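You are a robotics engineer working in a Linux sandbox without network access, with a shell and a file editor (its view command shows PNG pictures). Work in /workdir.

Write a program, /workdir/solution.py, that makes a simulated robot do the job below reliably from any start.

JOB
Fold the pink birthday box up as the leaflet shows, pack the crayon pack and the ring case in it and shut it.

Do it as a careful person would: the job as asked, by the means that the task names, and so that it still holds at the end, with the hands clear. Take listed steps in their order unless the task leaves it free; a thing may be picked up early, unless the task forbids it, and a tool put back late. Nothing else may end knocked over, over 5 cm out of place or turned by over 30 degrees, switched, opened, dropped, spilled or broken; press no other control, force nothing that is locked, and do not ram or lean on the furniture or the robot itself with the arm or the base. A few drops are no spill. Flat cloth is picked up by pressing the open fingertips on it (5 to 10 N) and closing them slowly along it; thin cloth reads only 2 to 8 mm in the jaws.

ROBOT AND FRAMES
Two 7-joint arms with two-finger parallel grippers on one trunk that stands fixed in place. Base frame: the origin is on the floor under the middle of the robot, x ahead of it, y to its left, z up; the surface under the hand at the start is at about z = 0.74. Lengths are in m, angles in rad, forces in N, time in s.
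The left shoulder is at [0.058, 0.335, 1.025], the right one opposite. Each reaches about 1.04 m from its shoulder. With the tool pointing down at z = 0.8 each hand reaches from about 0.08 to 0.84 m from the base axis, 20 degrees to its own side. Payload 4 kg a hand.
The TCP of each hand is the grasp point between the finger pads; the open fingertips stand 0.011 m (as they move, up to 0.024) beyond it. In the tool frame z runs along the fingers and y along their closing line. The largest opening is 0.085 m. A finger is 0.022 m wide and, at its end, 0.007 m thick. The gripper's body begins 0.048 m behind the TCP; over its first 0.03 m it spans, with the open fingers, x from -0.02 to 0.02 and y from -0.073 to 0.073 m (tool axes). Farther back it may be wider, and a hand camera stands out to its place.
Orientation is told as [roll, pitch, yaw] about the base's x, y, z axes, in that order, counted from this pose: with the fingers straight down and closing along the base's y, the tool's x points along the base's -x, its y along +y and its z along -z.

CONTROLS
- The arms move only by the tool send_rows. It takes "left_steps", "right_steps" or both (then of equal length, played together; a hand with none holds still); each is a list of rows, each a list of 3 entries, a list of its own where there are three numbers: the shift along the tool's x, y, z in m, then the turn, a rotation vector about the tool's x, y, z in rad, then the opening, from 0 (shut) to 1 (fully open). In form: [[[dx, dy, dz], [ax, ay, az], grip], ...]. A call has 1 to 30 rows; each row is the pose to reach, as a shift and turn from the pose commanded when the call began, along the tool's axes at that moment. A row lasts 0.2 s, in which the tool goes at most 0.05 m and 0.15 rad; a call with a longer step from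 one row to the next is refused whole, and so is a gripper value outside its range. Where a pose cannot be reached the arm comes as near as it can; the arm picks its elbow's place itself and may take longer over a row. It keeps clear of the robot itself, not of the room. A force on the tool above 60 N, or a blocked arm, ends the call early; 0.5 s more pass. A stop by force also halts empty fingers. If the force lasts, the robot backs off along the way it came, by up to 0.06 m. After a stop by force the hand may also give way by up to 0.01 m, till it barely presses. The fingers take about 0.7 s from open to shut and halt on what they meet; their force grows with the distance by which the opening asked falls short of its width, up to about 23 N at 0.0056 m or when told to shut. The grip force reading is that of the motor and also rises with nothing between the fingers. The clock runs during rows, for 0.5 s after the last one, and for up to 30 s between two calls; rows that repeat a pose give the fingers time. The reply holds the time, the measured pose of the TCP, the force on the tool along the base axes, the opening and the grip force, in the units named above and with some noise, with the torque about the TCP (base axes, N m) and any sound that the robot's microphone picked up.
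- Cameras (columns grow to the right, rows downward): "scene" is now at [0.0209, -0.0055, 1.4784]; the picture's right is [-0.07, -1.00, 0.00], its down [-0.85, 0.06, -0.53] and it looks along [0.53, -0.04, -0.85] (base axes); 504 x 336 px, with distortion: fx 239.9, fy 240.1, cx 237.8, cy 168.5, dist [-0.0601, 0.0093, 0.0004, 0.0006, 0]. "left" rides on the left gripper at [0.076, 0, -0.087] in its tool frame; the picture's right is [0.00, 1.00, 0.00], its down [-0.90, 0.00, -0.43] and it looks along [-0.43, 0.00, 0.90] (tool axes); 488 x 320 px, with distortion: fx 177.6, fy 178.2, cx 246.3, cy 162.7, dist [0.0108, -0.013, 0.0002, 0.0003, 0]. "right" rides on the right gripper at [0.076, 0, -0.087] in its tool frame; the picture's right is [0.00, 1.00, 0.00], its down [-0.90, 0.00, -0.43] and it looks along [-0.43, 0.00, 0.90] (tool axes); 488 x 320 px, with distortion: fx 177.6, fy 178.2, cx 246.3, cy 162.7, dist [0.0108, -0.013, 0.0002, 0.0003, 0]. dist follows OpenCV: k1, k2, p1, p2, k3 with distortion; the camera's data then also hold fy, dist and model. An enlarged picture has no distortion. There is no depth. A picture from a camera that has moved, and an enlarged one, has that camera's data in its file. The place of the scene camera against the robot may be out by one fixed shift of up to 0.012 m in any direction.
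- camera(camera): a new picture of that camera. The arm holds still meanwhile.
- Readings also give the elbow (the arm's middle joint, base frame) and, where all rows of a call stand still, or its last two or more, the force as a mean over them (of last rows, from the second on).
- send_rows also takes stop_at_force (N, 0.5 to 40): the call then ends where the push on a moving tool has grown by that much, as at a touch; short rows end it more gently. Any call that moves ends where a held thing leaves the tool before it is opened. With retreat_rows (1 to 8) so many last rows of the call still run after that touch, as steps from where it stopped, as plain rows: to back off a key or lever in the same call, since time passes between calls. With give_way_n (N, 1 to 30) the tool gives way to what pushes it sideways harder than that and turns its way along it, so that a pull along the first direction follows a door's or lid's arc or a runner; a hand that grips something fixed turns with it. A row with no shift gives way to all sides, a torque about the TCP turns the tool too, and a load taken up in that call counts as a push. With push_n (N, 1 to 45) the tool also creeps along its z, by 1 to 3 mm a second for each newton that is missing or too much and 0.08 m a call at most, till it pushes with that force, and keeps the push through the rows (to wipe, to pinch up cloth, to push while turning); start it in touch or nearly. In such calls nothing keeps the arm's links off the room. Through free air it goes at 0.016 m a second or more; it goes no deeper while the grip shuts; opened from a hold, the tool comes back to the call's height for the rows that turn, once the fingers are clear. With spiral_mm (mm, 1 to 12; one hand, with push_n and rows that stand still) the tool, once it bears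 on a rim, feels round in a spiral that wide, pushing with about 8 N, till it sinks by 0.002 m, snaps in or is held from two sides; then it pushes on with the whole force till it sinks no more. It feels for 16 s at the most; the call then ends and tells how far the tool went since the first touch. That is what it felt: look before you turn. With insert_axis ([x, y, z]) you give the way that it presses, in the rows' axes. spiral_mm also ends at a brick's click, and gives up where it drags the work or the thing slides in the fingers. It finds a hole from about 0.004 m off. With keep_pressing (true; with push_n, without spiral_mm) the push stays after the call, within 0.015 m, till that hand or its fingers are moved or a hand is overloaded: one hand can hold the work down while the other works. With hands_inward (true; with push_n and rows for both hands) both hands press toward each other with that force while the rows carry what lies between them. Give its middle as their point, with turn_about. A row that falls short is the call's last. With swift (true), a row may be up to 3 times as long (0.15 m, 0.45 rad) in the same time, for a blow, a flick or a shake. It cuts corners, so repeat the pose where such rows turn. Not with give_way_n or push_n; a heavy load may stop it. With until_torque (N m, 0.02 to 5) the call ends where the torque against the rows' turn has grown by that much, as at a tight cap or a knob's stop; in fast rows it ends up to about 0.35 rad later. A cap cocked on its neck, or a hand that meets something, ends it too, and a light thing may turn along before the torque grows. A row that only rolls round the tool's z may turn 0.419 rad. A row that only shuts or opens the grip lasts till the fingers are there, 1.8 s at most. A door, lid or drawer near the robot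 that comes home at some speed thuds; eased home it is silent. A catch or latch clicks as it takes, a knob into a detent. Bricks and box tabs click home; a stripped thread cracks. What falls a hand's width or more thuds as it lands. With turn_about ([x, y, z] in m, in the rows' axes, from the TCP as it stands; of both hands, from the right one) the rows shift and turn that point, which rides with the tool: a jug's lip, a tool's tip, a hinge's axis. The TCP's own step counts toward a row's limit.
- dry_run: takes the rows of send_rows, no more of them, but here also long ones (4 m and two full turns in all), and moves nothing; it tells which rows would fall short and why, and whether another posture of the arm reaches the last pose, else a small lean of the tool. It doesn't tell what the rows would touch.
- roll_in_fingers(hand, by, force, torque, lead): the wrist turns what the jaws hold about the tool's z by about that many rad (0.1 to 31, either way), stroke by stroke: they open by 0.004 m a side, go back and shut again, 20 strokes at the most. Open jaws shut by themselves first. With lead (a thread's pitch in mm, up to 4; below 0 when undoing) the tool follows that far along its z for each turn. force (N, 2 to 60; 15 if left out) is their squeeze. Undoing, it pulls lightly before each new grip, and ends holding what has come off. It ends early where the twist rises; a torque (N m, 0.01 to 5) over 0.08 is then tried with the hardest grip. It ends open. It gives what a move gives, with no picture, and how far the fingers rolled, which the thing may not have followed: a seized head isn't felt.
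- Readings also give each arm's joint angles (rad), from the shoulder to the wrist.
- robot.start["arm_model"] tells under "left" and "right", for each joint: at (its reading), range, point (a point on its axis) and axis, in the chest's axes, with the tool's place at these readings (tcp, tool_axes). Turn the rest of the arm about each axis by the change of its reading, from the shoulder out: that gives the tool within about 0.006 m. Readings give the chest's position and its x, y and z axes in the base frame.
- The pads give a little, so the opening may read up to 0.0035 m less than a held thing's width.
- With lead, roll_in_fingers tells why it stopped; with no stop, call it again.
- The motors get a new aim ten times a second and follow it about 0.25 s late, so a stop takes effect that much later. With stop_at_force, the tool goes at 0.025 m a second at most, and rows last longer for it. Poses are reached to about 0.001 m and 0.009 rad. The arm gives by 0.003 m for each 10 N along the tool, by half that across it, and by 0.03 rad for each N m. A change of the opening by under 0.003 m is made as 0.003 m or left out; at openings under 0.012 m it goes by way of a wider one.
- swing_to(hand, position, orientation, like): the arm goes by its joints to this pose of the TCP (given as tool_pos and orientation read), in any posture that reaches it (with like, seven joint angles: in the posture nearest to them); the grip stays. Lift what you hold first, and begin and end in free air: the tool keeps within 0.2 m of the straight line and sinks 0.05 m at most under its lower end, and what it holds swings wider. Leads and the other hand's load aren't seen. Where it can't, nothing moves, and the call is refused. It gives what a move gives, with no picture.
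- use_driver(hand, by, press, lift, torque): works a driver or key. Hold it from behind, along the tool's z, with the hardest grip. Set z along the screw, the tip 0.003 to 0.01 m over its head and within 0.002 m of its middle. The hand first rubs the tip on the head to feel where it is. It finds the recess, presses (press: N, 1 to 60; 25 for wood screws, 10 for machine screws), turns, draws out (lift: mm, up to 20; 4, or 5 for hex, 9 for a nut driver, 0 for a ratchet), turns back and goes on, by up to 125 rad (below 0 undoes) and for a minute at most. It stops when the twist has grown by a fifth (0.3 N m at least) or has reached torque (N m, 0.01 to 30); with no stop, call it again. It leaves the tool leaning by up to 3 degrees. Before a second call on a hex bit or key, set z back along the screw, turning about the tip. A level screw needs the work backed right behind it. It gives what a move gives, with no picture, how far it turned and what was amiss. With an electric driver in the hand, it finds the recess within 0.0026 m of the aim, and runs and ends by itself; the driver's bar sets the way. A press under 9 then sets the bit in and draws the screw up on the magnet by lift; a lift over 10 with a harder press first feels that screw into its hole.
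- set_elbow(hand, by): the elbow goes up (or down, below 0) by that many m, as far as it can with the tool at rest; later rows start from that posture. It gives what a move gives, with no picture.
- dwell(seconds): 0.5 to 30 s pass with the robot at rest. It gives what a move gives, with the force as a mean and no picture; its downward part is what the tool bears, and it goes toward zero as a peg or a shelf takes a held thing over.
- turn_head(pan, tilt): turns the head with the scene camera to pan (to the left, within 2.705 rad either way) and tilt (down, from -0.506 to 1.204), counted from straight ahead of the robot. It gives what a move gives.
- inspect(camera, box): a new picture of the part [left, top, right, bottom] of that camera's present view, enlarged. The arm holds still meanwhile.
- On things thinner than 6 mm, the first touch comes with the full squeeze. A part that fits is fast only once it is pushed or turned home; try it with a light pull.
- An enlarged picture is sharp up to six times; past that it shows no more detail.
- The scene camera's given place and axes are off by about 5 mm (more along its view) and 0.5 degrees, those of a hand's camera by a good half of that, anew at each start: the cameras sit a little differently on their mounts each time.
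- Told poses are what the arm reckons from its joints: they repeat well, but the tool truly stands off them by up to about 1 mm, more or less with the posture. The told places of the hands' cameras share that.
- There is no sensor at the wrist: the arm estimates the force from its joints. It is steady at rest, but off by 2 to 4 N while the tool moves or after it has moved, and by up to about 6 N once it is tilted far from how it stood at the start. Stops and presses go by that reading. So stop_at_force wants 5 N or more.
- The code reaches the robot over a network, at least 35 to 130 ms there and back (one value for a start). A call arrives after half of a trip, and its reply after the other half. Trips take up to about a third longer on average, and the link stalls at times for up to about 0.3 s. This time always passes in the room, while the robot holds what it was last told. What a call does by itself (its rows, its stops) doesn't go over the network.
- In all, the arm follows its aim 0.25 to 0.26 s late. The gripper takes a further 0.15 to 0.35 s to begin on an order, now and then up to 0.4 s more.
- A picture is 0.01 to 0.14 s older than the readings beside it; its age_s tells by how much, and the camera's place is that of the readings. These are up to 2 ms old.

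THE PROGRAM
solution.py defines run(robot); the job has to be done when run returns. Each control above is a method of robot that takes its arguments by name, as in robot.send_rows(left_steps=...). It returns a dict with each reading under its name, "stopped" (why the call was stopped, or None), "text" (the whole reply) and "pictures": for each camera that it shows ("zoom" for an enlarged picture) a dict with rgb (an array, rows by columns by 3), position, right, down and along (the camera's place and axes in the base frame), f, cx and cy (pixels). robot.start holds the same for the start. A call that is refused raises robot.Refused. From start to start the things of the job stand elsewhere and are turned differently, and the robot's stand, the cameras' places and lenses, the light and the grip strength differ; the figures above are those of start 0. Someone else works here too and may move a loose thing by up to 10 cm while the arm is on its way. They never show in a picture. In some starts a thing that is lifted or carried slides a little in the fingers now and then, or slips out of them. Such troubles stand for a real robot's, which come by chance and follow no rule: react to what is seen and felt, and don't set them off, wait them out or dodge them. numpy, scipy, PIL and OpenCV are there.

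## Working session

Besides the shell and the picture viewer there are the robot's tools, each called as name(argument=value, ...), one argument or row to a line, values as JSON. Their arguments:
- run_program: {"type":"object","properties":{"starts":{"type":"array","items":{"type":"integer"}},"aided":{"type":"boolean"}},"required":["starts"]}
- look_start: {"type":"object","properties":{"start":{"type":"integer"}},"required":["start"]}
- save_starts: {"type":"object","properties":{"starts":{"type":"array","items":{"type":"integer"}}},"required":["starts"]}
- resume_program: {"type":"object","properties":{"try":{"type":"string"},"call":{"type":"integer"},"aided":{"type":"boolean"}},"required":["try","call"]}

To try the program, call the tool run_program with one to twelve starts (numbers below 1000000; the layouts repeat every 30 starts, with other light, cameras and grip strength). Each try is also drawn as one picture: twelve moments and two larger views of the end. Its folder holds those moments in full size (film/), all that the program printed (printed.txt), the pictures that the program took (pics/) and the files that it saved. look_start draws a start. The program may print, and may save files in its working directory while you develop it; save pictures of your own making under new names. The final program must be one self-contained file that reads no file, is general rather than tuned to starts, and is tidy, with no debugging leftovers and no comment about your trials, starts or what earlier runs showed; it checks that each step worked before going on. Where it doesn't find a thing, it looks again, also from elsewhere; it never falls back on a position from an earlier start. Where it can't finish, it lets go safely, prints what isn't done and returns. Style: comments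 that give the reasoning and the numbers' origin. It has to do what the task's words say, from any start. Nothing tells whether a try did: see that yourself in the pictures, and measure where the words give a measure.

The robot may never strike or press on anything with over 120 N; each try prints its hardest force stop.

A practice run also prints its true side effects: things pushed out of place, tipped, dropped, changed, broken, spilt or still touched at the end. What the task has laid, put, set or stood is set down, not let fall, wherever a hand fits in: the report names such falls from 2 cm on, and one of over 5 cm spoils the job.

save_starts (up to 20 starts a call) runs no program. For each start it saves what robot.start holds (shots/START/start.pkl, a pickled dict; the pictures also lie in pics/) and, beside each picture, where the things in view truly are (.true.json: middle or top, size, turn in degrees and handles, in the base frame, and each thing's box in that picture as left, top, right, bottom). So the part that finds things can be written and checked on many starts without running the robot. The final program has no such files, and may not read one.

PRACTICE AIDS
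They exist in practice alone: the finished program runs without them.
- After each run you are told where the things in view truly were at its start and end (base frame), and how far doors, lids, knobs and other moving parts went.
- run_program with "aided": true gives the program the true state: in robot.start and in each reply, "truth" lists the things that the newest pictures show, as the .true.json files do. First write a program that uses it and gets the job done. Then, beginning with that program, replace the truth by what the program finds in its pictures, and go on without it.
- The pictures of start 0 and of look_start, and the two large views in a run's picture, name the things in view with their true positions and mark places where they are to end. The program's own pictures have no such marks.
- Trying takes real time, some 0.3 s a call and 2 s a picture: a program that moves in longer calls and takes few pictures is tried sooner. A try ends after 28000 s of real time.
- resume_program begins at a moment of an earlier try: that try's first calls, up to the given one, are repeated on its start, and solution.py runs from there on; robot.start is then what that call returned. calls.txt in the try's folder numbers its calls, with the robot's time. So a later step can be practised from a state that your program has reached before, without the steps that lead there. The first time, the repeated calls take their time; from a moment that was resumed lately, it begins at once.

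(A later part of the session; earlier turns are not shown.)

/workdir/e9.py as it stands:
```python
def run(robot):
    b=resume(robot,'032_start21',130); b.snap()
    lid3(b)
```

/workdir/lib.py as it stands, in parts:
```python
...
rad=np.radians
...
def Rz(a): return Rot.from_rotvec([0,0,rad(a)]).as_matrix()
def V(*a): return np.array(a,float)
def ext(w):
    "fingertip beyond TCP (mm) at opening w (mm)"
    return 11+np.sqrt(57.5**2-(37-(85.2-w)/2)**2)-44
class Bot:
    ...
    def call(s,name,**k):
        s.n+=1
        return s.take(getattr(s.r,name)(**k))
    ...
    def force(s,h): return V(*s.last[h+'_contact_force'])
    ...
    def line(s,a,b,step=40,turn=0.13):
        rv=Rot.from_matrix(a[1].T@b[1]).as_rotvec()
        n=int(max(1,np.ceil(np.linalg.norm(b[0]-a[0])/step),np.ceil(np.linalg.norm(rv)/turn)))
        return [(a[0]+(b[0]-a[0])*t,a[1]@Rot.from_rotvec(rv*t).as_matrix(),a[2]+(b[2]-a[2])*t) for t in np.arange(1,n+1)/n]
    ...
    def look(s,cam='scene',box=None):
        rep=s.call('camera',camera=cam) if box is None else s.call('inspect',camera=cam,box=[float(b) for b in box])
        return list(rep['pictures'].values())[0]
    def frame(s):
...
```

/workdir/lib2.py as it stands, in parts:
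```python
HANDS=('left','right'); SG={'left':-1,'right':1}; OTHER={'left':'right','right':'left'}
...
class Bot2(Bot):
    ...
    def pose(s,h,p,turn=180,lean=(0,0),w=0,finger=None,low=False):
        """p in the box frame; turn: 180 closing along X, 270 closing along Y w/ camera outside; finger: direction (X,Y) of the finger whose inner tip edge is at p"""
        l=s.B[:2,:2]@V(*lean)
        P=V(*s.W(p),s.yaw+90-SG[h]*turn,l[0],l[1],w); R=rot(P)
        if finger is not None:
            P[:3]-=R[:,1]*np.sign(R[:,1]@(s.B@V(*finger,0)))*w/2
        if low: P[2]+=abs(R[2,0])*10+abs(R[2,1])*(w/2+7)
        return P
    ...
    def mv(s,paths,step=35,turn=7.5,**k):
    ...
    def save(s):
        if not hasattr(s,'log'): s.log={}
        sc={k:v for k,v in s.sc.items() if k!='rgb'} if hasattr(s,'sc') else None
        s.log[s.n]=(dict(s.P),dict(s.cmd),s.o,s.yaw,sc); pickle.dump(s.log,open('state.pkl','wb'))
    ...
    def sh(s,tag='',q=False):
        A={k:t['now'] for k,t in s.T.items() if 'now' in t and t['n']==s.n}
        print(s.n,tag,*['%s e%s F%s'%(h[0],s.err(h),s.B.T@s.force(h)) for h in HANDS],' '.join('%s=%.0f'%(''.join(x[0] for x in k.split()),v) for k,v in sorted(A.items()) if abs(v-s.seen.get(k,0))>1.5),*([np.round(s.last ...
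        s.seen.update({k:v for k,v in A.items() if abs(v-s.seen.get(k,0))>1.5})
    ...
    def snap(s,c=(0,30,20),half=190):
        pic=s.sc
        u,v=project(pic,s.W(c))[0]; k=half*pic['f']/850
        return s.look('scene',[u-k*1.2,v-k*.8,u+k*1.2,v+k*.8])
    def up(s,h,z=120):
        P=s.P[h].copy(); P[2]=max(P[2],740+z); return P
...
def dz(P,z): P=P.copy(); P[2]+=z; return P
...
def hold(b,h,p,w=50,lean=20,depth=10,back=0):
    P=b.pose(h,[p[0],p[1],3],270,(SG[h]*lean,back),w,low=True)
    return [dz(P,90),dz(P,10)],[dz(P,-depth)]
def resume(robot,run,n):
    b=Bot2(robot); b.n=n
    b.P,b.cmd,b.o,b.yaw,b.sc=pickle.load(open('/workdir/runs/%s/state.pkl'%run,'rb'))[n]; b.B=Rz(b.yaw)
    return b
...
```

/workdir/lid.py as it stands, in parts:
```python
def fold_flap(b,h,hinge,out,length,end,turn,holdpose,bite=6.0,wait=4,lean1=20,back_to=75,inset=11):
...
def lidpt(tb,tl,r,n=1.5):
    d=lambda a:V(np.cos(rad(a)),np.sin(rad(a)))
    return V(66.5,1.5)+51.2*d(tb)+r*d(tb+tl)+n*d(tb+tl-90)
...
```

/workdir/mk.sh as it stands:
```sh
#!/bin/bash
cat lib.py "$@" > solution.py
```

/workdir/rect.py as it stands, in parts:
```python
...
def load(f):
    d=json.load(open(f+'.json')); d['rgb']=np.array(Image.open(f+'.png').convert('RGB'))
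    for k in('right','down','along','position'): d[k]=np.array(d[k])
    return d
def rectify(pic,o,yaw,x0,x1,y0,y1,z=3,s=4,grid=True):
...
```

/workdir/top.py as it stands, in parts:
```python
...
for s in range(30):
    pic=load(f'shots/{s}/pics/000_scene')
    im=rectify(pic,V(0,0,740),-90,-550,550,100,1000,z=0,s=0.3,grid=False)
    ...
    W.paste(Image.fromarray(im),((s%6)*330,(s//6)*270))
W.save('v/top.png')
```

View /workdir/v/m.png

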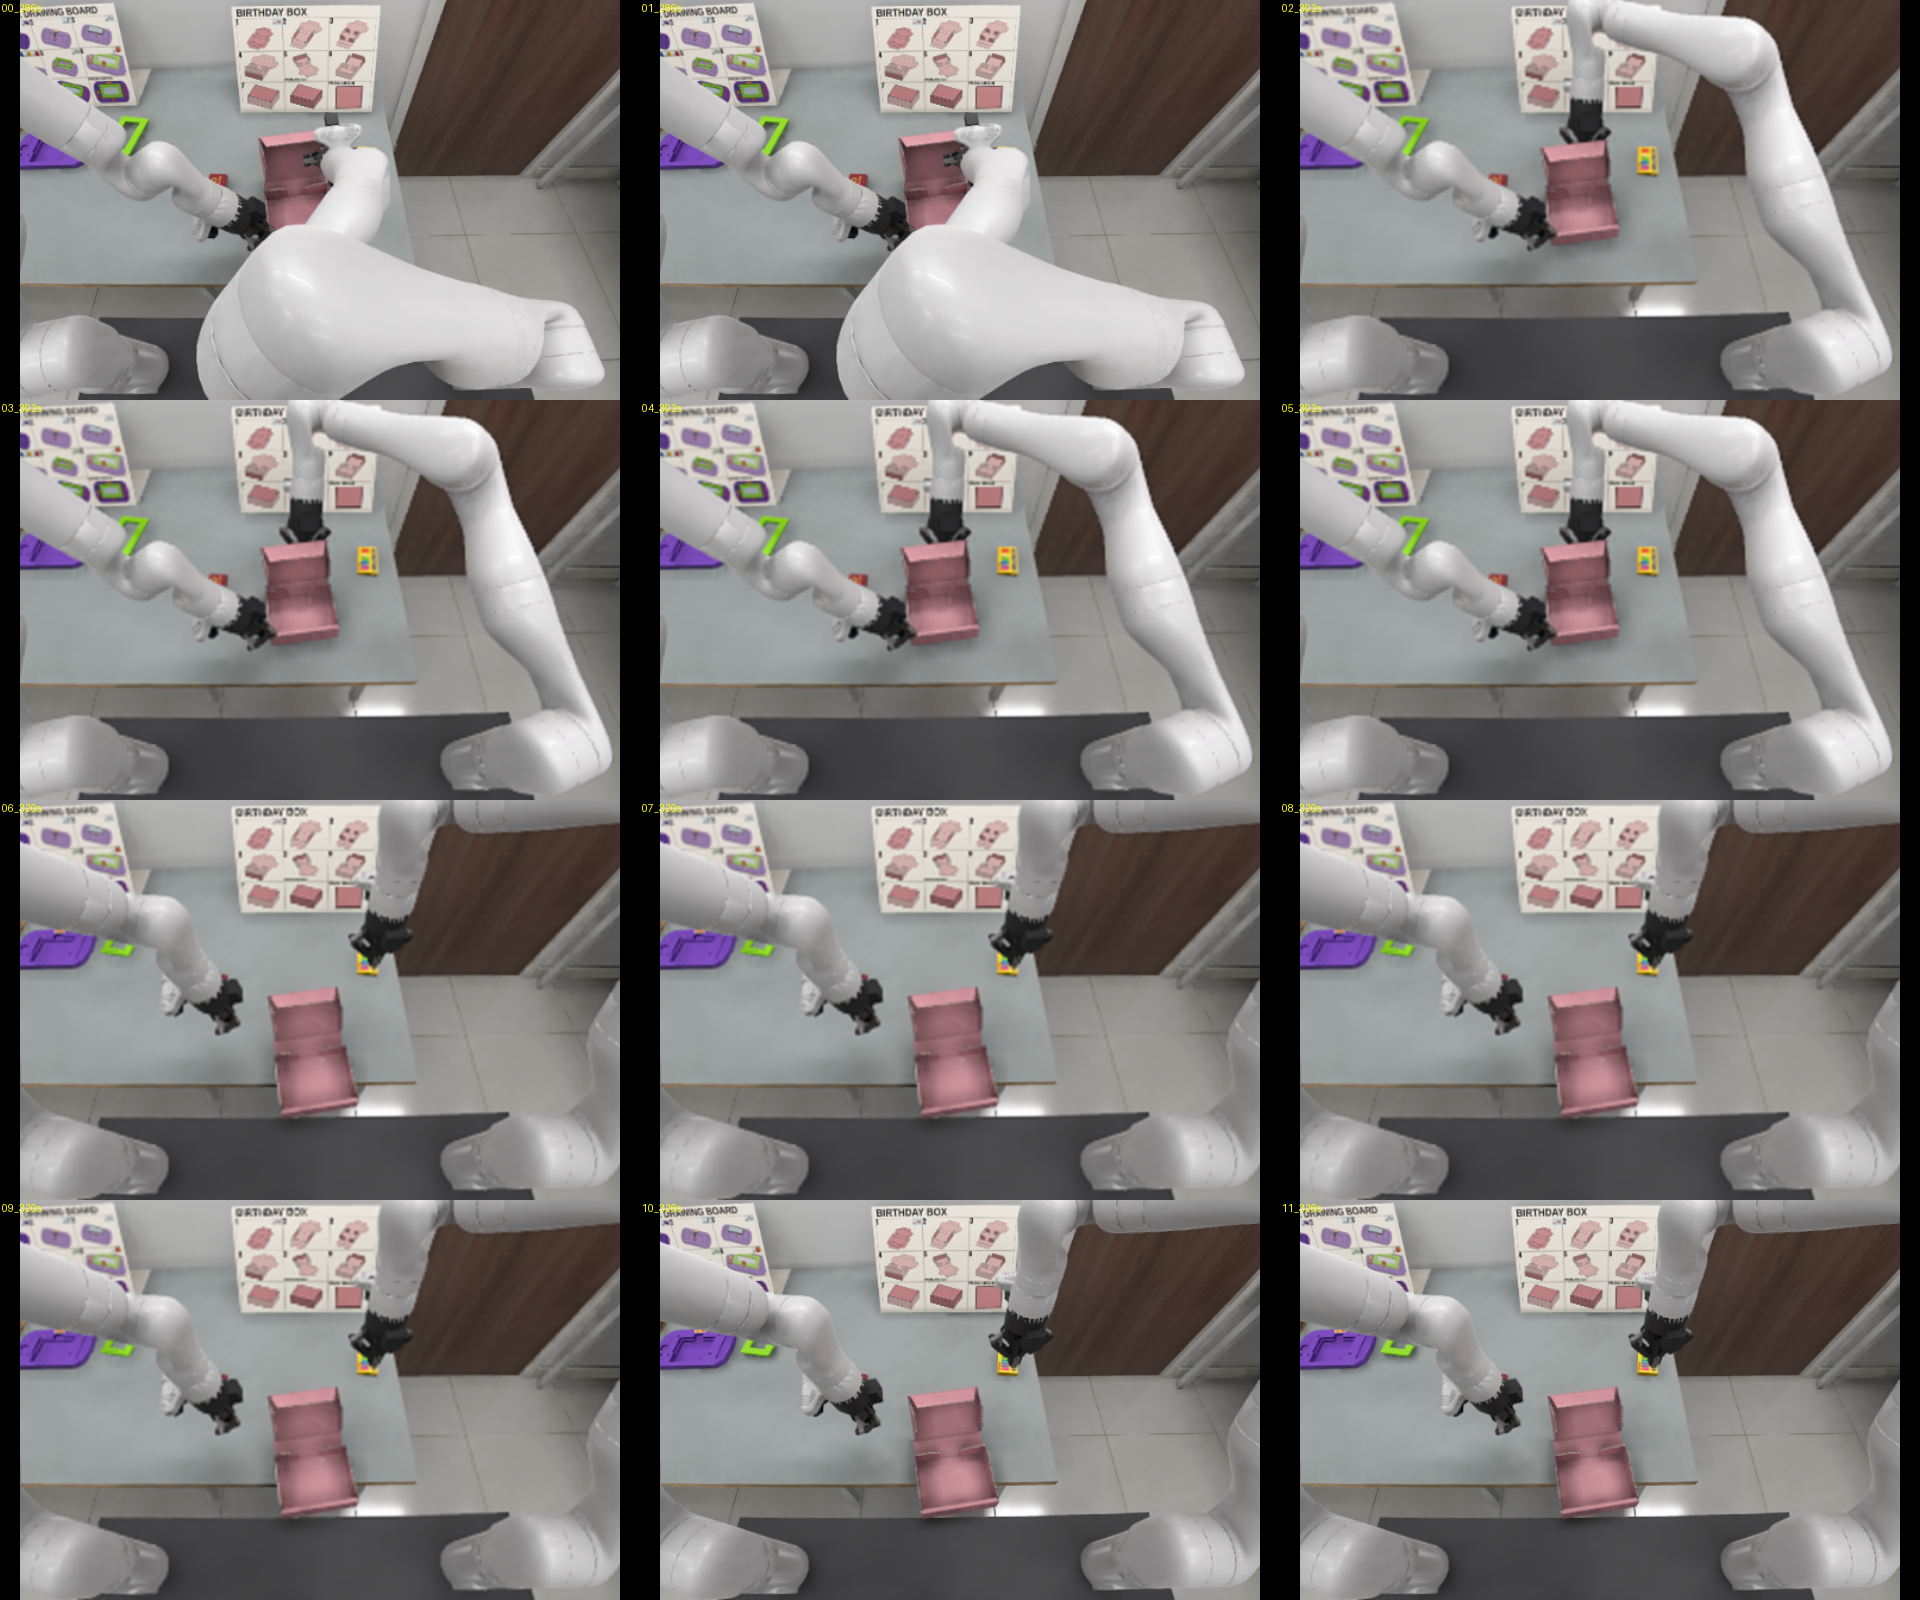

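```bash
cd /workdir && cat >> lid.py <<'EOF'
def boxpose(b):
    t=b.T['box']; print('      box',b.B.T@(V(*t['centre'])*1000-b.o),t['yaw']-round(b.yaw),t.get('tilt'))
def lid4(b,h='right',X=-15):
    o=OTHER[h]; s=SG[h]
    def T(z,y=-69): return b.pose(o,[SG[o]*15,y,z],270,(SG[o]*27,-14),0,low=True)
    def at(p,lean,X=X):
        l=rad(lean); return b.pose(h,[X,*(V(*p)+11*V(np.cos(l),-np.sin(l)))],180,(s*np.interp(p[0],[0,50,150],[15,5,20]),lean),0)
    b.mv({o:[dz(b.P[o],25),T(70)]}); b.mv({o:[T(45)]},step=6); b.sh('hold',1); boxpose(b)
    for tb,tl,r,lean,X in ((38,12,0,14,25),(46,19,94,16,25),(55,25,75,20,15),(64,28,50,25,0),(76,29,35,25,-12),(90,20,32,22,-12),(90,35,36,15,-12),(90,50,50,10,-12),(90,60,60,8,-12),(90,68,65,8,-12),(90,75,68,8,-12),(90,82,70,8,-12),(90,90,70,8,-12),(90,94,70,8,-12)):
        p=lidpt(tb,tl,r) if r else lidpt(tb,tl,124.3)-30*V(np.sin(rad(lean)),np.cos(rad(lean)))
        P=at(p,lean,X)
        if tl>=60: P[2]+=2
        b.mv({h:[P]},step=10); b.sh((tb,tl,r)); boxpose(b)
        if np.linalg.norm(b.force(h))>22: break
        if tl==68:
            b.snap((0,0,60),130)
            b.mv({o:[T(62,-80),b.pose(o,[SG[o]*150,-45,100],270,(SG[o]*10,0),0)]}); b.sh('unheld'); b.snap((0,0,60),130)
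    b.call('dwell',seconds=3)
    b.mv({h:[dz(b.P[h],15)]},step=5); b.sh('rel')
    b.mv({h:[dz(b.P[h],120),b.pose(h,[SG[h]*160,0,190],180,w=0)]}); b.call('dwell',seconds=5); b.snap((0,30,40),130); b.sh('end'); boxpose(b)
EOF
sed -i "s/lid3/lid4/" e9.py; ./mk.sh lib2.py front.py lid.py e9.py
```

```text
(no output)
```

resume_program(
  try="032_start21",
  call=130,
  aided=true,
)

```text
start 21: the program ran to its end; ended at 330 s after 25 calls; force stops 0; side effects: none; picture: runs/034_start21/film.png
truly, at the start (base frame, m): pink birthday box middle [0.436, 0.011, 0.741], turned -81.0 degrees; crayon pack middle [0.588, -0.187, 0.748], turned 174.0 degrees; pink birthday box inside top [0.438, 0.012, 0.743], turned -81.0 degrees; ring case middle [0.516, 0.233, 0.753], turned -3.0 degrees; pink birthday box right side middle [0.453, -0.094, 0.741], turned to -0.0 degrees (shut 90.0, open 0.0); pink birthday box right front ear middle [0.362, -0.109, 0.741], turned to -0.0 degrees (shut 90.0, open 0.0); pink birthday box left side middle [0.42, 0.117, 0.741], turned to -0.0 degrees (shut 90.0, open 0.0); pink birthday box right back ear middle [0.544, -0.08, 0.741], turned to 0.0 degrees (shut 90.0, open 0.0); pink birthday box left back ear middle [0.51, 0.132, 0.741], turned to 0.0 degrees (shut 90.0, open 0.0); pink birthday box left front ear middle [0.328, 0.103, 0.741], turned to -0.0 degrees (shut 90.0, open 0.0); pink birthday box front wall middle [0.345, -0.003, 0.741], turned to -0.0 degrees (shut 90.0, open 0.0); pink birthday box wall top middle [0.317, -0.008, 0.741], turned to -0.0 degrees (shut 90.0, open 0.0); pink birthday box back wall middle [0.528, 0.026, 0.741], turned to -0.0 degrees (shut 90.0, open 0.0); pink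 birthday box inner wall middle [0.289, -0.012, 0.741], turned to -0.0 degrees (shut 90.0, open 0.0); pink birthday box right lid wing middle [0.632, -0.055, 0.741], turned to 0.0 degrees (shut 90.0, open 0.0); pink birthday box left lid wing middle [0.601, 0.135, 0.741], turned to 0.0 degrees (shut 90.0, open 0.0)
truly, at the end (base frame, m): pink birthday box middle [0.392, 0.003, 0.741], turned -83.0 degrees; crayon pack middle [0.588, -0.187, 0.748], turned 174.0 degrees; pink birthday box inside top [0.394, 0.004, 0.743], turned -83.0 degrees; ring case middle [0.516, 0.233, 0.753], turned -3.0 degrees; pink birthday box left side middle [0.382, 0.084, 0.767], turned to 89.6 degrees (shut 90.0, open 0.0); pink birthday box left lid wing middle [0.447, 0.085, 0.839], turned to 99.4 degrees (shut 90.0, open 0.0); pink birthday box left front ear middle [0.323, 0.047, 0.767], turned to 89.6 degrees (shut 90.0, open 0.0); pink birthday box right lid wing middle [0.466, -0.064, 0.839], turned to 90.1 degrees (shut 90.0, open 0.0); pink birthday box left back ear middle [0.449, 0.064, 0.767], turned to 88.3 degrees (shut 90.0, open 0.0); pink birthday box lid flap middle [0.441, 0.01, 0.891], turned to 100.1 degrees (shut 90.0, open 0.0); pink birthday box wall top middle [0.329, -0.005, 0.793], turned to 76.6 degrees (shut 90.0, open 0.0); pink birthday box inner wall middle [0.333, -0.004, 0.769], turned to 102.3 degrees (shut 90.0, open 0.0); pink birthday box front wall middle [0.326, -0.005, 0.767], turned to 89.6 degrees (shut 90.0, open 0.0); pink birthday box lid middle [0.475, 0.014, 0.841], turned to 53.7 degrees (shut 90.0, open 0.0); pink birthday box right side middle [0.403, -0.077, 0.767], turned to 89.7 degrees (shut 90.0, open 0.0); pink birthday box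 back wall middle [0.475, 0.014, 0.761], turned to 50.7 degrees (shut 90.0, open 0.0)
truly, parts that move: pink birthday box right side turns from 90 (shut) to 0 (open) degrees: -0 at the start, -0 to 89.7 on the way, 89.7 at the end; pink birthday box right front ear turns from 90 (shut) to 0 (open) degrees: -0 at the start, -0 to 89.6 on the way, 89.6 at the end; pink birthday box left side turns from 90 (shut) to 0 (open) degrees: -0 at the start, -0 to 89.6 on the way, 89.6 at the end; pink birthday box right back ear turns from 90 (shut) to 0 (open) degrees: 0 at the start, 0 to 92.2 on the way, 90.3 at the end; pink birthday box left back ear turns from 90 (shut) to 0 (open) degrees: 0 at the start, 0 to 92 on the way, 88.3 at the end; pink birthday box left front ear turns from 90 (shut) to 0 (open) degrees: -0 at the start, -0 to 90.1 on the way, 89.6 at the end; pink birthday box front wall turns from 90 (shut) to 0 (open) degrees: -0 at the start, -0 to 90.5 on the way, 89.6 at the end; pink birthday box wall top turns from 90 (shut) to 0 (open) degrees: -0 at the start, -0 to 76.7 on the way, 76.6 at the end
133 hold l e[1.4 1.1 7.4] F[-2.4 -3.3 18.7] r e[ 0.3 -0.3  0.1] F[ 0.1 -0.3  0.5] bw=31 fw=90 iw=102 lbe=89 lfe=90 llw=100 ls=89 lf=100 rlw=90 rs=89 wt=77 [ 0.2  0.6 -0.8  2.4 -0.8 -0.5 -1.7] [ 0.3  1.5 -0.7  0.1  0.3  1.9 -0.3]
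      box [ 1.5 -3.3  1. ] 0.0 0
134 (38, 12, 0) l e[1.4 1.  7.4] F[-2.3 -3.4 19. ] r e[0.6 0.5 0.7] F[-1.  -0.7 -1.2] bw=42 l=4
      box [ 1.5 -3.3  2. ] 0.0 0
135 (46, 19, 94) l e[1.5 0.7 7.4] F[-2.  -2.8 18.5] r e[0.3 0.4 0.6] F[-2.4 -0.1 -0.9] bw=55 l=7
      box [ 1.5 -3.3  2. ] 0.0 0
136 (55, 25, 75) l e[1.5 0.9 7.4] F[-2.6 -2.5 19.8] r e[ 0.6 -0.1  0.4] F[-0.7 -0.5  0. ] bw=62 l=11 rbe=91
      box [ 1.5 -3.3  2. ] 0.0 0
137 (64, 28, 50) l e[1.5 0.9 7.4] F[-2.3 -2.6 18.7] r e[-0.1  0.1  0.5] F[-2.   0.7  0.3] bw=72 l=10
      box [ 1.5 -3.3  2. ] 0.0 0
138 (76, 29, 35) l e[1.6 1.  7.4] F[-2.3 -2.6 18.8] r e[0.5 0.8 0.5] F[-0.1  1.6  0.3] bw=82
      box [ 1.5 -3.3  2. ] 0.0 0
139 (90, 20, 32) l e[1.6 0.7 7.4] F[-2.9 -2.5 19.5] r e[0.2 0.8 0.5] F[-1.5  3.   0.2] bw=90 l=12
      box [ 1.5 -3.3  2. ] 0.0 0
140 (90, 35, 36) l e[ 1.4 -0.4  7.3] F[-2.7 -4.  19.4] r e[0.2 2.  1.6] F[-2.2  5.2  0.8] l=25
      box [ 1.5 -3.3  3. ] 0.0 2
141 (90, 50, 50) l e[ 1.6 -1.   7.3] F[-2.1 -4.5 19.8] r e[1.5 3.2 1.3] F[-1.2  6.2  1.7] lbe=92 l=44 lf=107
      box [ 2.5 -3.4  4. ] 0.0 2
142 (90, 60, 60) l e[1.7 0.4 7.2] F[-2.1 -3.1 18.5] r e[0.7 2.1 1.4] F[-1.4  4.4  3.9] l=54 lf=102
      box [ 2.5 -3.4  1. ] 0.0 0
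143 (90, 68, 65) l e[1.7 0.2 7.2] F[-1.  -5.2 18.4] r e[1.  7.9 5. ] F[-1.6 10.4  7. ] l=57
      box [ 2.5 -3.4  1. ] 0.0 0
145 unheld l e[ 0.6  0.3 -0.3] F[-0.  -0.9 -0.7] r e[0.5 0.5 0.5] F[-0.8 -0.4  2.8] l=61
147 (90, 75, 68) l e[ 0.7  0.4 -0.6] F[ 0.   0.1 -0.1] r e[-0.   0.5  0.8] F[-0.9  0.1  2.7] l=68
      box [  0.6 -15.3   1. ] -2.0 0
148 (90, 82, 70) l e[ 0.8  0.3 -0.6] F[ 0.1  0.1 -0.1] r e[0.7 1.  0.5] F[0.4 1.4 3. ] l=77
      box [  1.4 -16.4   1. ] -2.0 0
149 (90, 90, 70) l e[ 0.8  0.2 -0.6] F[ 0.1  0.1 -0.2] r e[0.5 0.6 1.7] F[-0.6 -1.   6. ] lbe=90 l=88 lf=100
      box [  1.4 -16.4   1. ] -2.0 0
150 (90, 94, 70) l e[ 0.8  0.2 -0.6] F[ 0.1  0.2 -0.2] r e[0.6 0.4 3.2] F[ 0.2 -1.1  8.9] l=93
      box [  1.4 -16.4   1. ] -2.0 0
152 rel l e[ 0.8  0.3 -0.6] F[ 0.1  0.2 -0.1] r e[ 0.6  1.3 -0.1] F[-1.9 -0.7 -0.4] bw=89 l=79
155 end l e[ 0.8  0.3 -0.6] F[-0.3 -0.4  0.5] r e[-0.1 -0.3 -0.2] F[-0.7  0.2  0.8] bw=51 lbe=88 l=54
      box [  1.4 -22.5   1. ] -2.0 0
```

```bash
cd /workdir && cat > top2.py <<'EOF'
from rect import *
W=Image.new('RGB',(6*330,5*270))
for s in range(30):
    pic=load(f'shots/{s}/pics/000_scene')
    im=rectify(pic,V(0,0,740),-90,-550,550,100,1000,z=0,s=0.3,grid=False)
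    for x in range(200,1000,200): cv2.line(im,(0,int((1000-x)*.3)),(330,int((1000-x)*.3)),(0,0,255),1)
    for y in (-400,-200,0,200,400): cv2.line(im,(165+int(y*.3),0),(165+int(y*.3),270),(0,0,255),1)
    cv2.putText(im,str(s),(3,15),0,.6,(255,255,0),2)
    W.paste(Image.fromarray(im),((s%6)*330,(s//6)*270))
W.save('v/top.png')
for s in range(30):
    T={t['name']:t for t in json.load(open(f'shots/{s}/pics/000_scene.true.json'))}
    b=T['pink birthday box']; o=V(*b['centre'])*1000; B=Rz(b['yaw'])
    out='%2d box %4.0f %4.0f d=%3.0f'%(s,o[0],o[1],-90-b['yaw'])
    for n in ('crayon pack','ring case'):
        if n in T:
            c=V(*T[n]['centre'])*1000; l=B.T@(c-o); out+=' | %s (%4.0f %4.0f) loc (%4.0f %4.0f) %4.0f'%(n[0],c[0],c[1],l[0],l[1],(T[n]['yaw']-b['yaw']+90)%180-90)
        else: out+=' | none'
    print(out)
EOF
python3 top2.py
```

```text
Traceback (most recent call last):
  File "/workdir/top2.py", line 12, in <module>
    T={t['name']:t for t in json.load(open(f'shots/{s}/pics/000_scene.true.json'))}
       ~^^^^^^^^
TypeError: string indices must be integers, not 'str'
```

View /workdir/v/top.png

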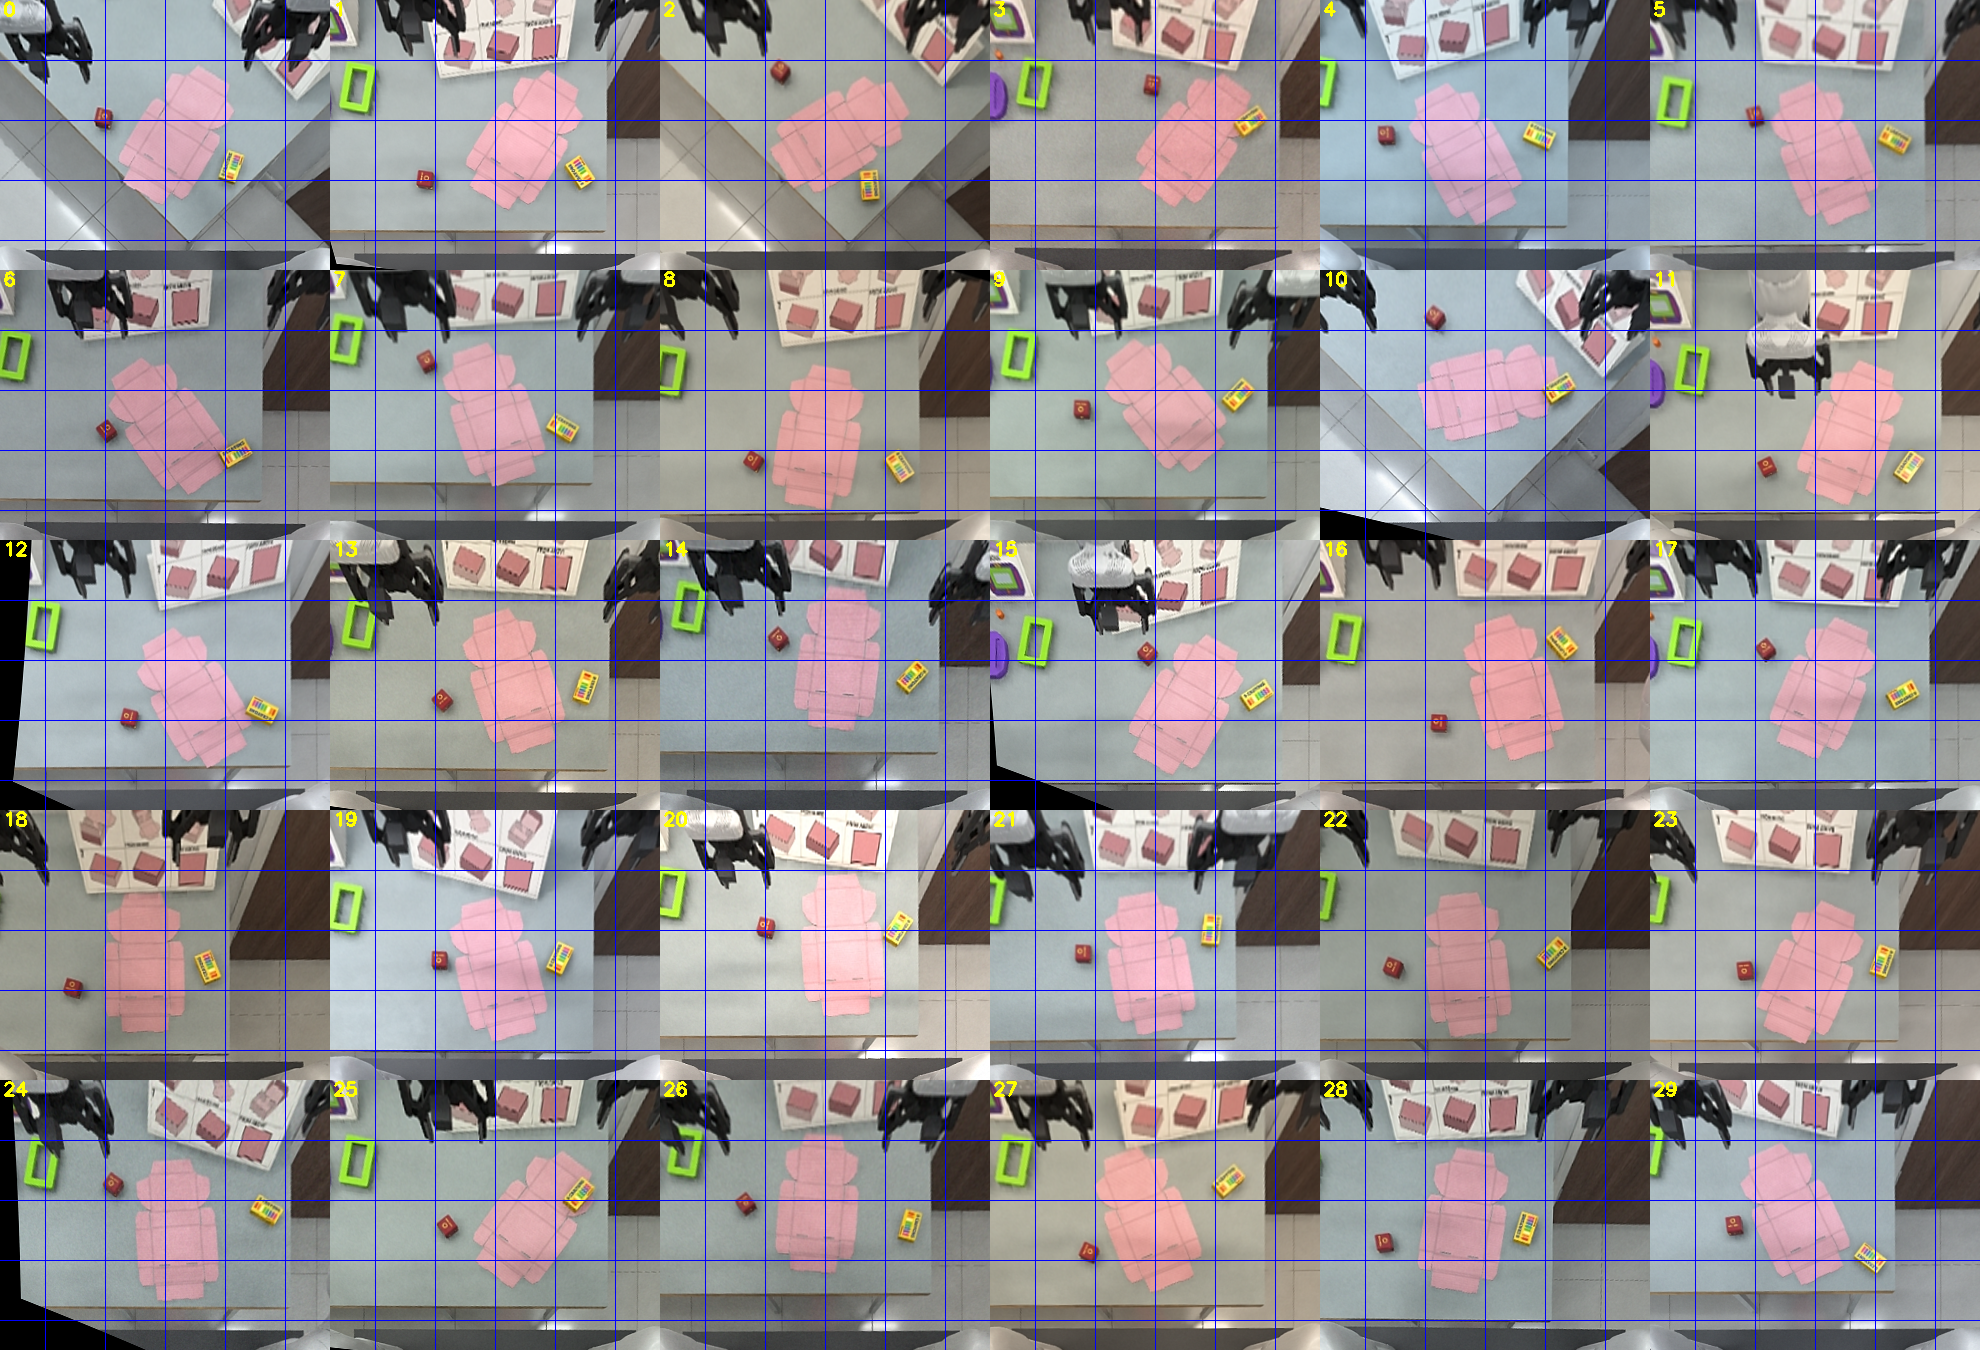

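```bash
cd /workdir && sed -i "s/for t in json.load(open(f'shots\/{s}\/pics\/000_scene.true.json'))}/for t in json.load(open(f'shots\/{s}\/pics\/000_scene.true.json'))['things']}/" top2.py && python3 top2.py; cat >> lid.py <<'EOF'
def near(a,to,period): return to+(a-to+period/2)%period-period/2
def pack(b,h,name,at,turn,width,period,tipz):
    t=b.T[name]; Q=b.pose(h,[*at,tipz+3],turn,w=0)
    P=V(t['centre'][0]*1000,t['centre'][1]*1000,740+tipz,near(t['yaw'],Q[3],period),0,0,82)
    b.mv({h:[b.up(h,120),dz(P,110),P]}); 
    P[6]=Q[6]=width-6
    d=ext(P[6])-ext(width)
    b.mv({h:[dz(P,-d)]*5}); b.sh('grip',1); print(b.last[h+'_width'],b.last[h+'_gripper_force'])
    b.mv({h:[dz(P,68),dz(Q,65),dz(Q,10)]},step=25); b.mv({h:[dz(Q,-d-0.5)]},step=4); b.sh('down',1)
    Q[6]=width+9
    b.mv({h:[Q]*4+[dz(Q,100),b.pose(h,[SG[h]*160,0,130],turn,w=0)]}); b.snap()
    print(name,b.B.T@(V(*b.T[name]['centre'])*1000-b.o),b.T[name]['yaw']-b.yaw)
def shift(b,h,to,yaw):
    P=b.pose(h,[0,-63,34],270,w=34)
    b.mv({h:[b.up(h,130),dz(P,100),P]}); P[6]=0; b.mv({h:[P]*5}); b.sh('pinch',1)
    b.o=V(*to,740); b.yaw=yaw; b.B=Rz(yaw)
    Q=b.pose(h,[0,-63,34],270,w=0)
    b.mv({h:[Q]},step=12,turn=4); b.sh('moved',1); Q[6]=40; b.mv({h:[Q]*4+[dz(Q,100),b.pose(h,[SG[h]*160,0,130],270,w=0)]}); b.snap(); boxpose(b)
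def lid5(b,h='right',X=-50):
    o=OTHER[h]; s=SG[h]
    T=lambda z: b.pose(o,[SG[o]*70,-65,z],270,(SG[o]*30,0),0,low=True)
    def wing(a,w,t=20): return b.pose(h,[s*77,*lidpt(a,0,75,-t)],180,(0,15-a),w)
    b.mv({o:[b.up(o,130),T(130),T(66)],h:[b.up(h,110),dz(wing(0,36),90),wing(0,36,55)]}); b.mv({o:[T(46)],h:[wing(0,36)]},step=9); b.sh('hold',1)
    b.mv({h:[wing(0,0)]*4}); b.sh('pinch'); print(b.last[h+'_width'])
    b.mv({h:[wing(a,0) for a in range(3,64,6)]+[wing(63,0)]*10},step=15); b.sh('raised',1)
    b.mv({h:[wing(a,0) for a in (56,48,40,34)]+[wing(34,36)]*4+[wing(34,36,70)]},step=15); b.sh('rel')
    def at(p,lean,X=X,side=15):
        l=rad(lean); return b.pose(h,[s*X,*(V(*p)+11*V(np.cos(l),-np.sin(l)))],180,(s*side,lean),0)
    b.mv({h:[at((190,160),0,40),at((245,140),10,0),at((238,45),18,0)]}); b.sh('behind',1)
    for tb,tl,r,lean,x in ((30,3,0,20,0),(43,5,0,22,0),(55,7,94,25,-15),(64,10,75,25,-30),(73,10,50,25,X),(83,10,35,25,X),(90,15,32,25,X),(90,30,32,22,X),(90,45,32,18,X),(90,60,32,15,X)):
        p=lidpt(tb,tl,r) if r else lidpt(tb,tl,124.3)-30*V(np.sin(rad(lean)),np.cos(rad(lean)))
        b.mv({h:[at(p,lean,x,15 if tb<80 else 8)]},step=10); b.sh((tb,tl,r)); boxpose(b)
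        if np.linalg.norm(b.force(h))>22: return
def lid6(b,h='right',X=-50):
    o=OTHER[h]; s=SG[h]
    T=lambda z: b.pose(o,[SG[o]*70,-65,z],270,(SG[o]*30,0),0,low=True)
    def K(tl,lean=15):
        l=rad(lean); p=lidpt(90,tl,32)
        if tl+lean>90: return b.pose(h,[s*X,p[0],p[1]+11*np.sin(l)+1],180,(s*8,lean),0)
        return b.pose(h,[s*X,*(V(*p)+11*V(np.cos(l),-np.sin(l)))],180,(s*8,lean),0)
    G=lambda y,z,x=35: b.pose(o,[-s*x,y-7.5,z+4],270,(-s*25,-20),0)
    b.mv({o:[T(62),G(-110,75,75),G(-105,125,60),G(-70,125)]},step=15); b.sh('unheld',1); boxpose(b); b.look(o)
    for y,z in ((-68,105),(-62,92),(-55,80),(-52,68)):
        b.mv({o:[G(y,z)]},step=6); b.sh((y,z)); boxpose(b)
    b.look(o)
    for tl in (65,70,75,80):
        b.mv({h:[K(tl,12)],o:[G(-52,62)]},step=3); b.sh(tl); boxpose(b)
    b.look(o)
    b.mv({o:[G(-80,70),b.pose(o,[SG[o]*150,-45,100],270,(SG[o]*10,0),0)]},step=15); b.sh('away'); boxpose(b)
    P=b.pose(h,[s*X,35,54],180,(0,0),0)
    for z in (3,0,-4,-8):
        b.mv({h:[dz(P,z)]},step=3); b.sh(z)
    b.call('dwell',seconds=3)
    b.mv({h:[dz(b.P[h],20)]},step=5); b.sh('rel')
    b.mv({h:[dz(b.P[h],120),b.pose(h,[SG[h]*160,0,190],180,w=0)]}); b.call('dwell',seconds=10); b.snap((0,30,40),130); b.sh('end'); boxpose(b)
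EOF
cat > e9.py <<'EOF'
def run(robot):
    b=resume(robot,'026_start21',101); b.snap(); b.frame(); print(b.o,b.yaw)
    fold_flap(b,'right',[25,240.5],[0,1],42.5,105,270,hold(b,'left',[-35,165],w=0),back_to=45,wait=2)
    b.mv({h:[b.up(h,120),b.pose(h,[SG[h]*150,100,140],270,w=0)] for h in HANDS}); b.snap(); b.frame(); print(b.o,b.yaw); b.sh('flap',1)
    pack(b,'right','crayon pack',(25,4),180,55,180,5)
    pack(b,'left','ring case',(-36,3),270,50,90,8)
    shift(b,'right',(400,10),-118)
    lid5(b); lid6(b)
EOF
./mk.sh lib2.py front.py lid.py e9.py
```

```text
 0 box  500  -11 d= 31 | c ( 434 -213) loc ( 207   47)  -78 | r ( 589  204) loc (-230  -34)  -72
 1 box  494  -73 d= 32 | c ( 425 -277) loc ( 210   50)  -24 | r ( 400  224) loc (-202 -237)  -66
 2 box  524   -5 d= 59 | c ( 375 -144) loc ( 199   42)  -26 | r ( 745  146) loc (-267  -16)   22
 3 box  486 -108 d= 36 | c ( 583 -314) loc ( 110  200)   72 | r ( 697    9) loc (-219  102)   24
 4 box  428   48 d=-28 | c ( 527 -171) loc ( 240  -15)  -52 | r ( 525  324) loc (-198  215)   63
 5 box  440  -54 d=-22 | c ( 525 -266) loc ( 228   -1)  -52 | r ( 602  186) loc (-162  240)   84
 6 box  440  -36 d=-36 | c ( 387 -228) loc ( 124 -156)   -5 | r ( 456  190) loc (-173  146)  -89
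 7 box  465   -2 d=-19 | c ( 465 -213) loc ( 200  -69)  -49 | r ( 678  229) loc (-149  277)   10
 8 box  384   20 d= 10 | c ( 334 -248) loc ( 273   -3)  -47 | r ( 354  221) loc (-193  -64)   68
 9 box  501  -62 d=-39 | c ( 565 -268) loc ( 200  -80)    7 | r ( 519  238) loc (-222  203)  -42
10 box  580   37 d= 77 | c ( 590 -239) loc (  52  271)  -71 | r ( 820  160) loc (-262  -66)  -52
11 box  400 -104 d= 21 | c ( 333 -307) loc ( 214   10)   76 | r ( 333  151) loc (-214 -154)   47
12 box  421 -121 d=-30 | c ( 415 -319) loc ( 168 -104)  -56 | r ( 393  112) loc (-216   92)   45
13 box  477  -67 d=-19 | c ( 502 -287) loc ( 216  -48)   52 | r ( 454  177) loc (-238   58)   26
14 box  540  -32 d=  7 | c ( 529 -276) loc ( 244   19)   54 | r ( 647  158) loc (-202   83)   51
15 box  403  -77 d= 30 | c ( 473 -331) loc ( 185  188)   64 | r ( 607   26) loc (-191  125)   77
16 box  446 -113 d=-16 | c ( 631 -258) loc ( 190  138)  -66 | r ( 375  140) loc (-263    1)   70
17 box  452    4 d= 24 | c ( 469 -276) loc ( 249  129)   53 | r ( 621  175) loc (-225   85)   62
18 box  437   63 d= -1 | c ( 469 -144) loc ( 208   28)  -69 | r ( 399  295) loc (-233  -34)  -17
19 box  408  -14 d=-15 | c ( 489 -204) loc ( 204   29)   50 | r ( 479  186) loc (-175  120)  -17
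20 box  481  -69 d= -3 | c ( 581 -248) loc ( 184   90)   54 | r ( 584  180) loc (-243  116)   72
21 box  436   11 d= -9 | c ( 588 -187) loc ( 219  119)   75 | r ( 516  233) loc (-207  114)   78
22 box  427   66 d= -6 | c ( 509 -207) loc ( 280   53)   39 | r ( 462  304) loc (-233   60)   62
23 box  415   43 d= 23 | c ( 493 -211) loc ( 203  171)  -87 | r ( 462  237) loc (-197  -33)   29
24 box  438  -43 d= -4 | c ( 552 -334) loc ( 298   93)  -35 | r ( 631  164) loc (-193  207)  -40
25 box  483  -98 d= 36 | c ( 595 -268) loc (  72  191)   86 | r ( 491  154) loc (-209 -142)  -16
26 box  537   13 d=  5 | c ( 508 -294) loc ( 308   -2)   79 | r ( 579  247) loc (-237   21)   43
27 box  469   -2 d=-21 | c ( 634 -246) loc ( 287   67)   21 | r ( 404  204) loc (-216   13)   45
28 box  459   78 d=  8 | c ( 483 -128) loc ( 201   52)   81 | r ( 430  327) loc (-243  -63)  -73
29 box  498   43 d=-24 | c ( 390 -185) loc ( 164 -191)  -62 | r ( 499  258) loc (-196   88)  -17
```

resume_program(
  try="026_start21",
  call=101,
  aided=true,
)

```text
start 21: the program crashed; ended at 253 s after 9 calls; force stops 0; side effects: party box lid is still touched; party box flap is still touched; picture: runs/035_start21/film.png
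truly, at the start (base frame, m): pink birthday box middle [0.436, 0.011, 0.741], turned -81.0 degrees; crayon pack middle [0.588, -0.187, 0.748], turned 174.0 degrees; pink birthday box inside top [0.438, 0.012, 0.743], turned -81.0 degrees; ring case middle [0.516, 0.233, 0.753], turned -3.0 degrees; pink birthday box right side middle [0.453, -0.094, 0.741], turned to -0.0 degrees (shut 90.0, open 0.0); pink birthday box right front ear middle [0.362, -0.109, 0.741], turned to -0.0 degrees (shut 90.0, open 0.0); pink birthday box left side middle [0.42, 0.117, 0.741], turned to -0.0 degrees (shut 90.0, open 0.0); pink birthday box right back ear middle [0.544, -0.08, 0.741], turned to 0.0 degrees (shut 90.0, open 0.0); pink birthday box left back ear middle [0.51, 0.132, 0.741], turned to 0.0 degrees (shut 90.0, open 0.0); pink birthday box left front ear middle [0.328, 0.103, 0.741], turned to -0.0 degrees (shut 90.0, open 0.0); pink birthday box front wall middle [0.345, -0.003, 0.741], turned to -0.0 degrees (shut 90.0, open 0.0); pink birthday box wall top middle [0.317, -0.008, 0.741], turned to -0.0 degrees (shut 90.0, open 0.0); pink birthday box back wall middle [0.528, 0.026, 0.741], turned to -0.0 degrees (shut 90.0, open 0.0); pink birthday box inner wall middle [0.289, -0.012, 0.741], turned to -0.0 degrees (shut 90.0, open 0.0); pink birthday box right lid wing middle [0.632, -0.055, 0.741], turned to 0.0 degrees (shut 90.0, open 0.0); pink birthday box left lid wing middle [0.601, 0.135, 0.741], turned to 0.0 degrees (shut 90.0, open 0.0)
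truly, at the end (base frame, m): pink birthday box middle [0.339, -0.005, 0.742], turned -81.0 degrees; crayon pack middle [0.588, -0.187, 0.748], turned 174.0 degrees; pink birthday box inside top [0.341, -0.004, 0.743], turned -81.0 degrees; ring case middle [0.516, 0.233, 0.753], turned -3.0 degrees; pink birthday box left lid wing middle [0.507, 0.098, 0.76], turned to 99.5 degrees (shut 90.0, open 0.0); pink birthday box lid flap middle [0.586, 0.037, 0.76], turned to 61.7 degrees (shut 90.0, open 0.0); pink birthday box lid middle [0.516, 0.025, 0.741], turned to 0.1 degrees (shut 90.0, open 0.0); pink birthday box back wall middle [0.43, 0.011, 0.741], turned to -0.1 degrees (shut 90.0, open 0.0); pink birthday box right lid wing middle [0.531, -0.048, 0.76], turned to 98.7 degrees (shut 90.0, open 0.0); pink birthday box left back ear middle [0.393, 0.059, 0.768], turned to 88.6 degrees (shut 90.0, open 0.0); pink birthday box right back ear middle [0.41, -0.047, 0.768], turned to 90.7 degrees (shut 90.0, open 0.0); pink birthday box left side middle [0.326, 0.076, 0.767], turned to 88.8 degrees (shut 90.0, open 0.0); pink birthday box right side middle [0.353, -0.085, 0.767], turned to 88.8 degrees (shut 90.0, open 0.0); pink birthday box left front ear middle [0.268, 0.037, 0.768], turned to 89.6 degrees (shut 90.0, open 0.0); pink birthday box inner wall middle [0.28, -0.014, 0.769], turned to 100.9 degrees (shut 90.0, open 0.0); pink birthday box wall top middle [0.277, -0.015, 0.793], turned to 78.1 degrees (shut 90.0, open 0.0)
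truly, parts that move: pink birthday box right side turns from 90 (shut) to 0 (open) degrees: -0 at the start, -0 to 88.8 on the way, 88.8 at the end; pink birthday box right front ear turns from 90 (shut) to 0 (open) degrees: -0 at the start, -0 to -0 on the way, -0 at the end; pink birthday box left side turns from 90 (shut) to 0 (open) degrees: -0 at the start, -0 to 88.8 on the way, 88.8 at the end; pink birthday box right back ear turns from 90 (shut) to 0 (open) degrees: 0 at the start, 0 to 90.7 on the way, 90.7 at the end; pink birthday box left back ear turns from 90 (shut) to 0 (open) degrees: 0 at the start, 0 to 88.6 on the way, 88.6 at the end; pink birthday box left front ear turns from 90 (shut) to 0 (open) degrees: -0 at the start, -0 to 89.6 on the way, 89.6 at the end; pink birthday box front wall turns from 90 (shut) to 0 (open) degrees: -0 at the start, -0 to 89.6 on the way, 89.6 at the end; pink birthday box wall top turns from 90 (shut) to 0 (open) degrees: -0 at the start, -0 to 78.2 on the way, 78.1 at the end
[341.  -6. 740.] -79.72666935837071
105 bite l e[ 1.3 -0.4  9.5] F[-3.8 -5.1 20.5] r e[1.9 5.1 1.6] F[-0.   9.5 -0.8] fw=90 iw=101 lbe=89 llw=100 ls=89 rbe=91 rlw=99 rs=89 wt=78
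106 lift l e[ 1.5 -0.5  9.4] F[-3.3 -5.4 20.4] r e[2.5 4.3 2.1] F[1.1 6.8 0.6] lf=39
107 off l e[ 1.5 -0.5  9.4] F[-3.3 -5.2 20.3] r e[0.3 0.  0.2] F[-0.8 -0.2  0.3] lf=14
108 up l e[ 1.5 -0.4  9.4] F[-3.2 -5.1 20.1] r e[0.4 2.7 3.1] F[-0.   2.7  2.8] lf=74
109 bent l e[ 1.5 -0.4  9.4] F[-3.2 -5.1 20. ] r e[0.8 0.5 1.5] F[-1.1  2.   2.3] lf=100
Traceback (most recent call last):
  File "solution.py", line 408, in run
    fold_flap(b,'right',[25,240.5],[0,1],42.5,105,270,hold(b,'left',[-35,165],w=0),back_to=45,wait=2)
    ~~~~~~~~~^^^^^^^^^^^^^^^^^^^^^^^^^^^^^^^^^^^^^^^^^^^^^^^^^^^^^^^^^^^^^^^^^^^^^^^^^^^^^^^^^^^^^^^^
  File "solution.py", line 283, in fold_flap
    b.mv({h:back+[dz(back[-1],30)]},step=20); b.sh('rel')
    ~~~~^^^^^^^^^^^^^^^^^^^^^^^^^^^^^^^^^^^^
  File "solution.py", line 139, in mv
    rep=s.play(**rows,**k)
  File "solution.py", line 58, in play
    if short: raise RuntimeError(short)
              ^^^^^^^^^^^^^^^^^^^^^^^^^
RuntimeError: ['right hand out of reach, approached as far as the arm can: row 4 (row 4: joint 4 at its end (1 is at the shoulder); short by 0.009 m and 0.0 rad)']
```

```bash
cd /workdir && cat > e9.py <<'EOF'
def run(robot):
    b=resume(robot,'035_start21',109); b.snap()
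    P=b.P['right'].copy(); P[:3]+=b.B@V(0,30,0); P[4:6]=0
    b.mv({'right':[P]})
    b.mv({h:[b.up(h,120),b.pose(h,[SG[h]*150,100,140],270,w=0)] for h in HANDS}); b.snap(); b.frame(); print(b.o,b.yaw); b.sh('flap',1)
    pack(b,'right','crayon pack',(25,4),180,55,180,5)
    pack(b,'left','ring case',(-36,3),270,50,90,8)
    shift(b,'right',(400,10),-118)
    lid5(b); lid6(b)
EOF
./mk.sh lib2.py front.py lid.py e9.py
```

```text
(no output)
```

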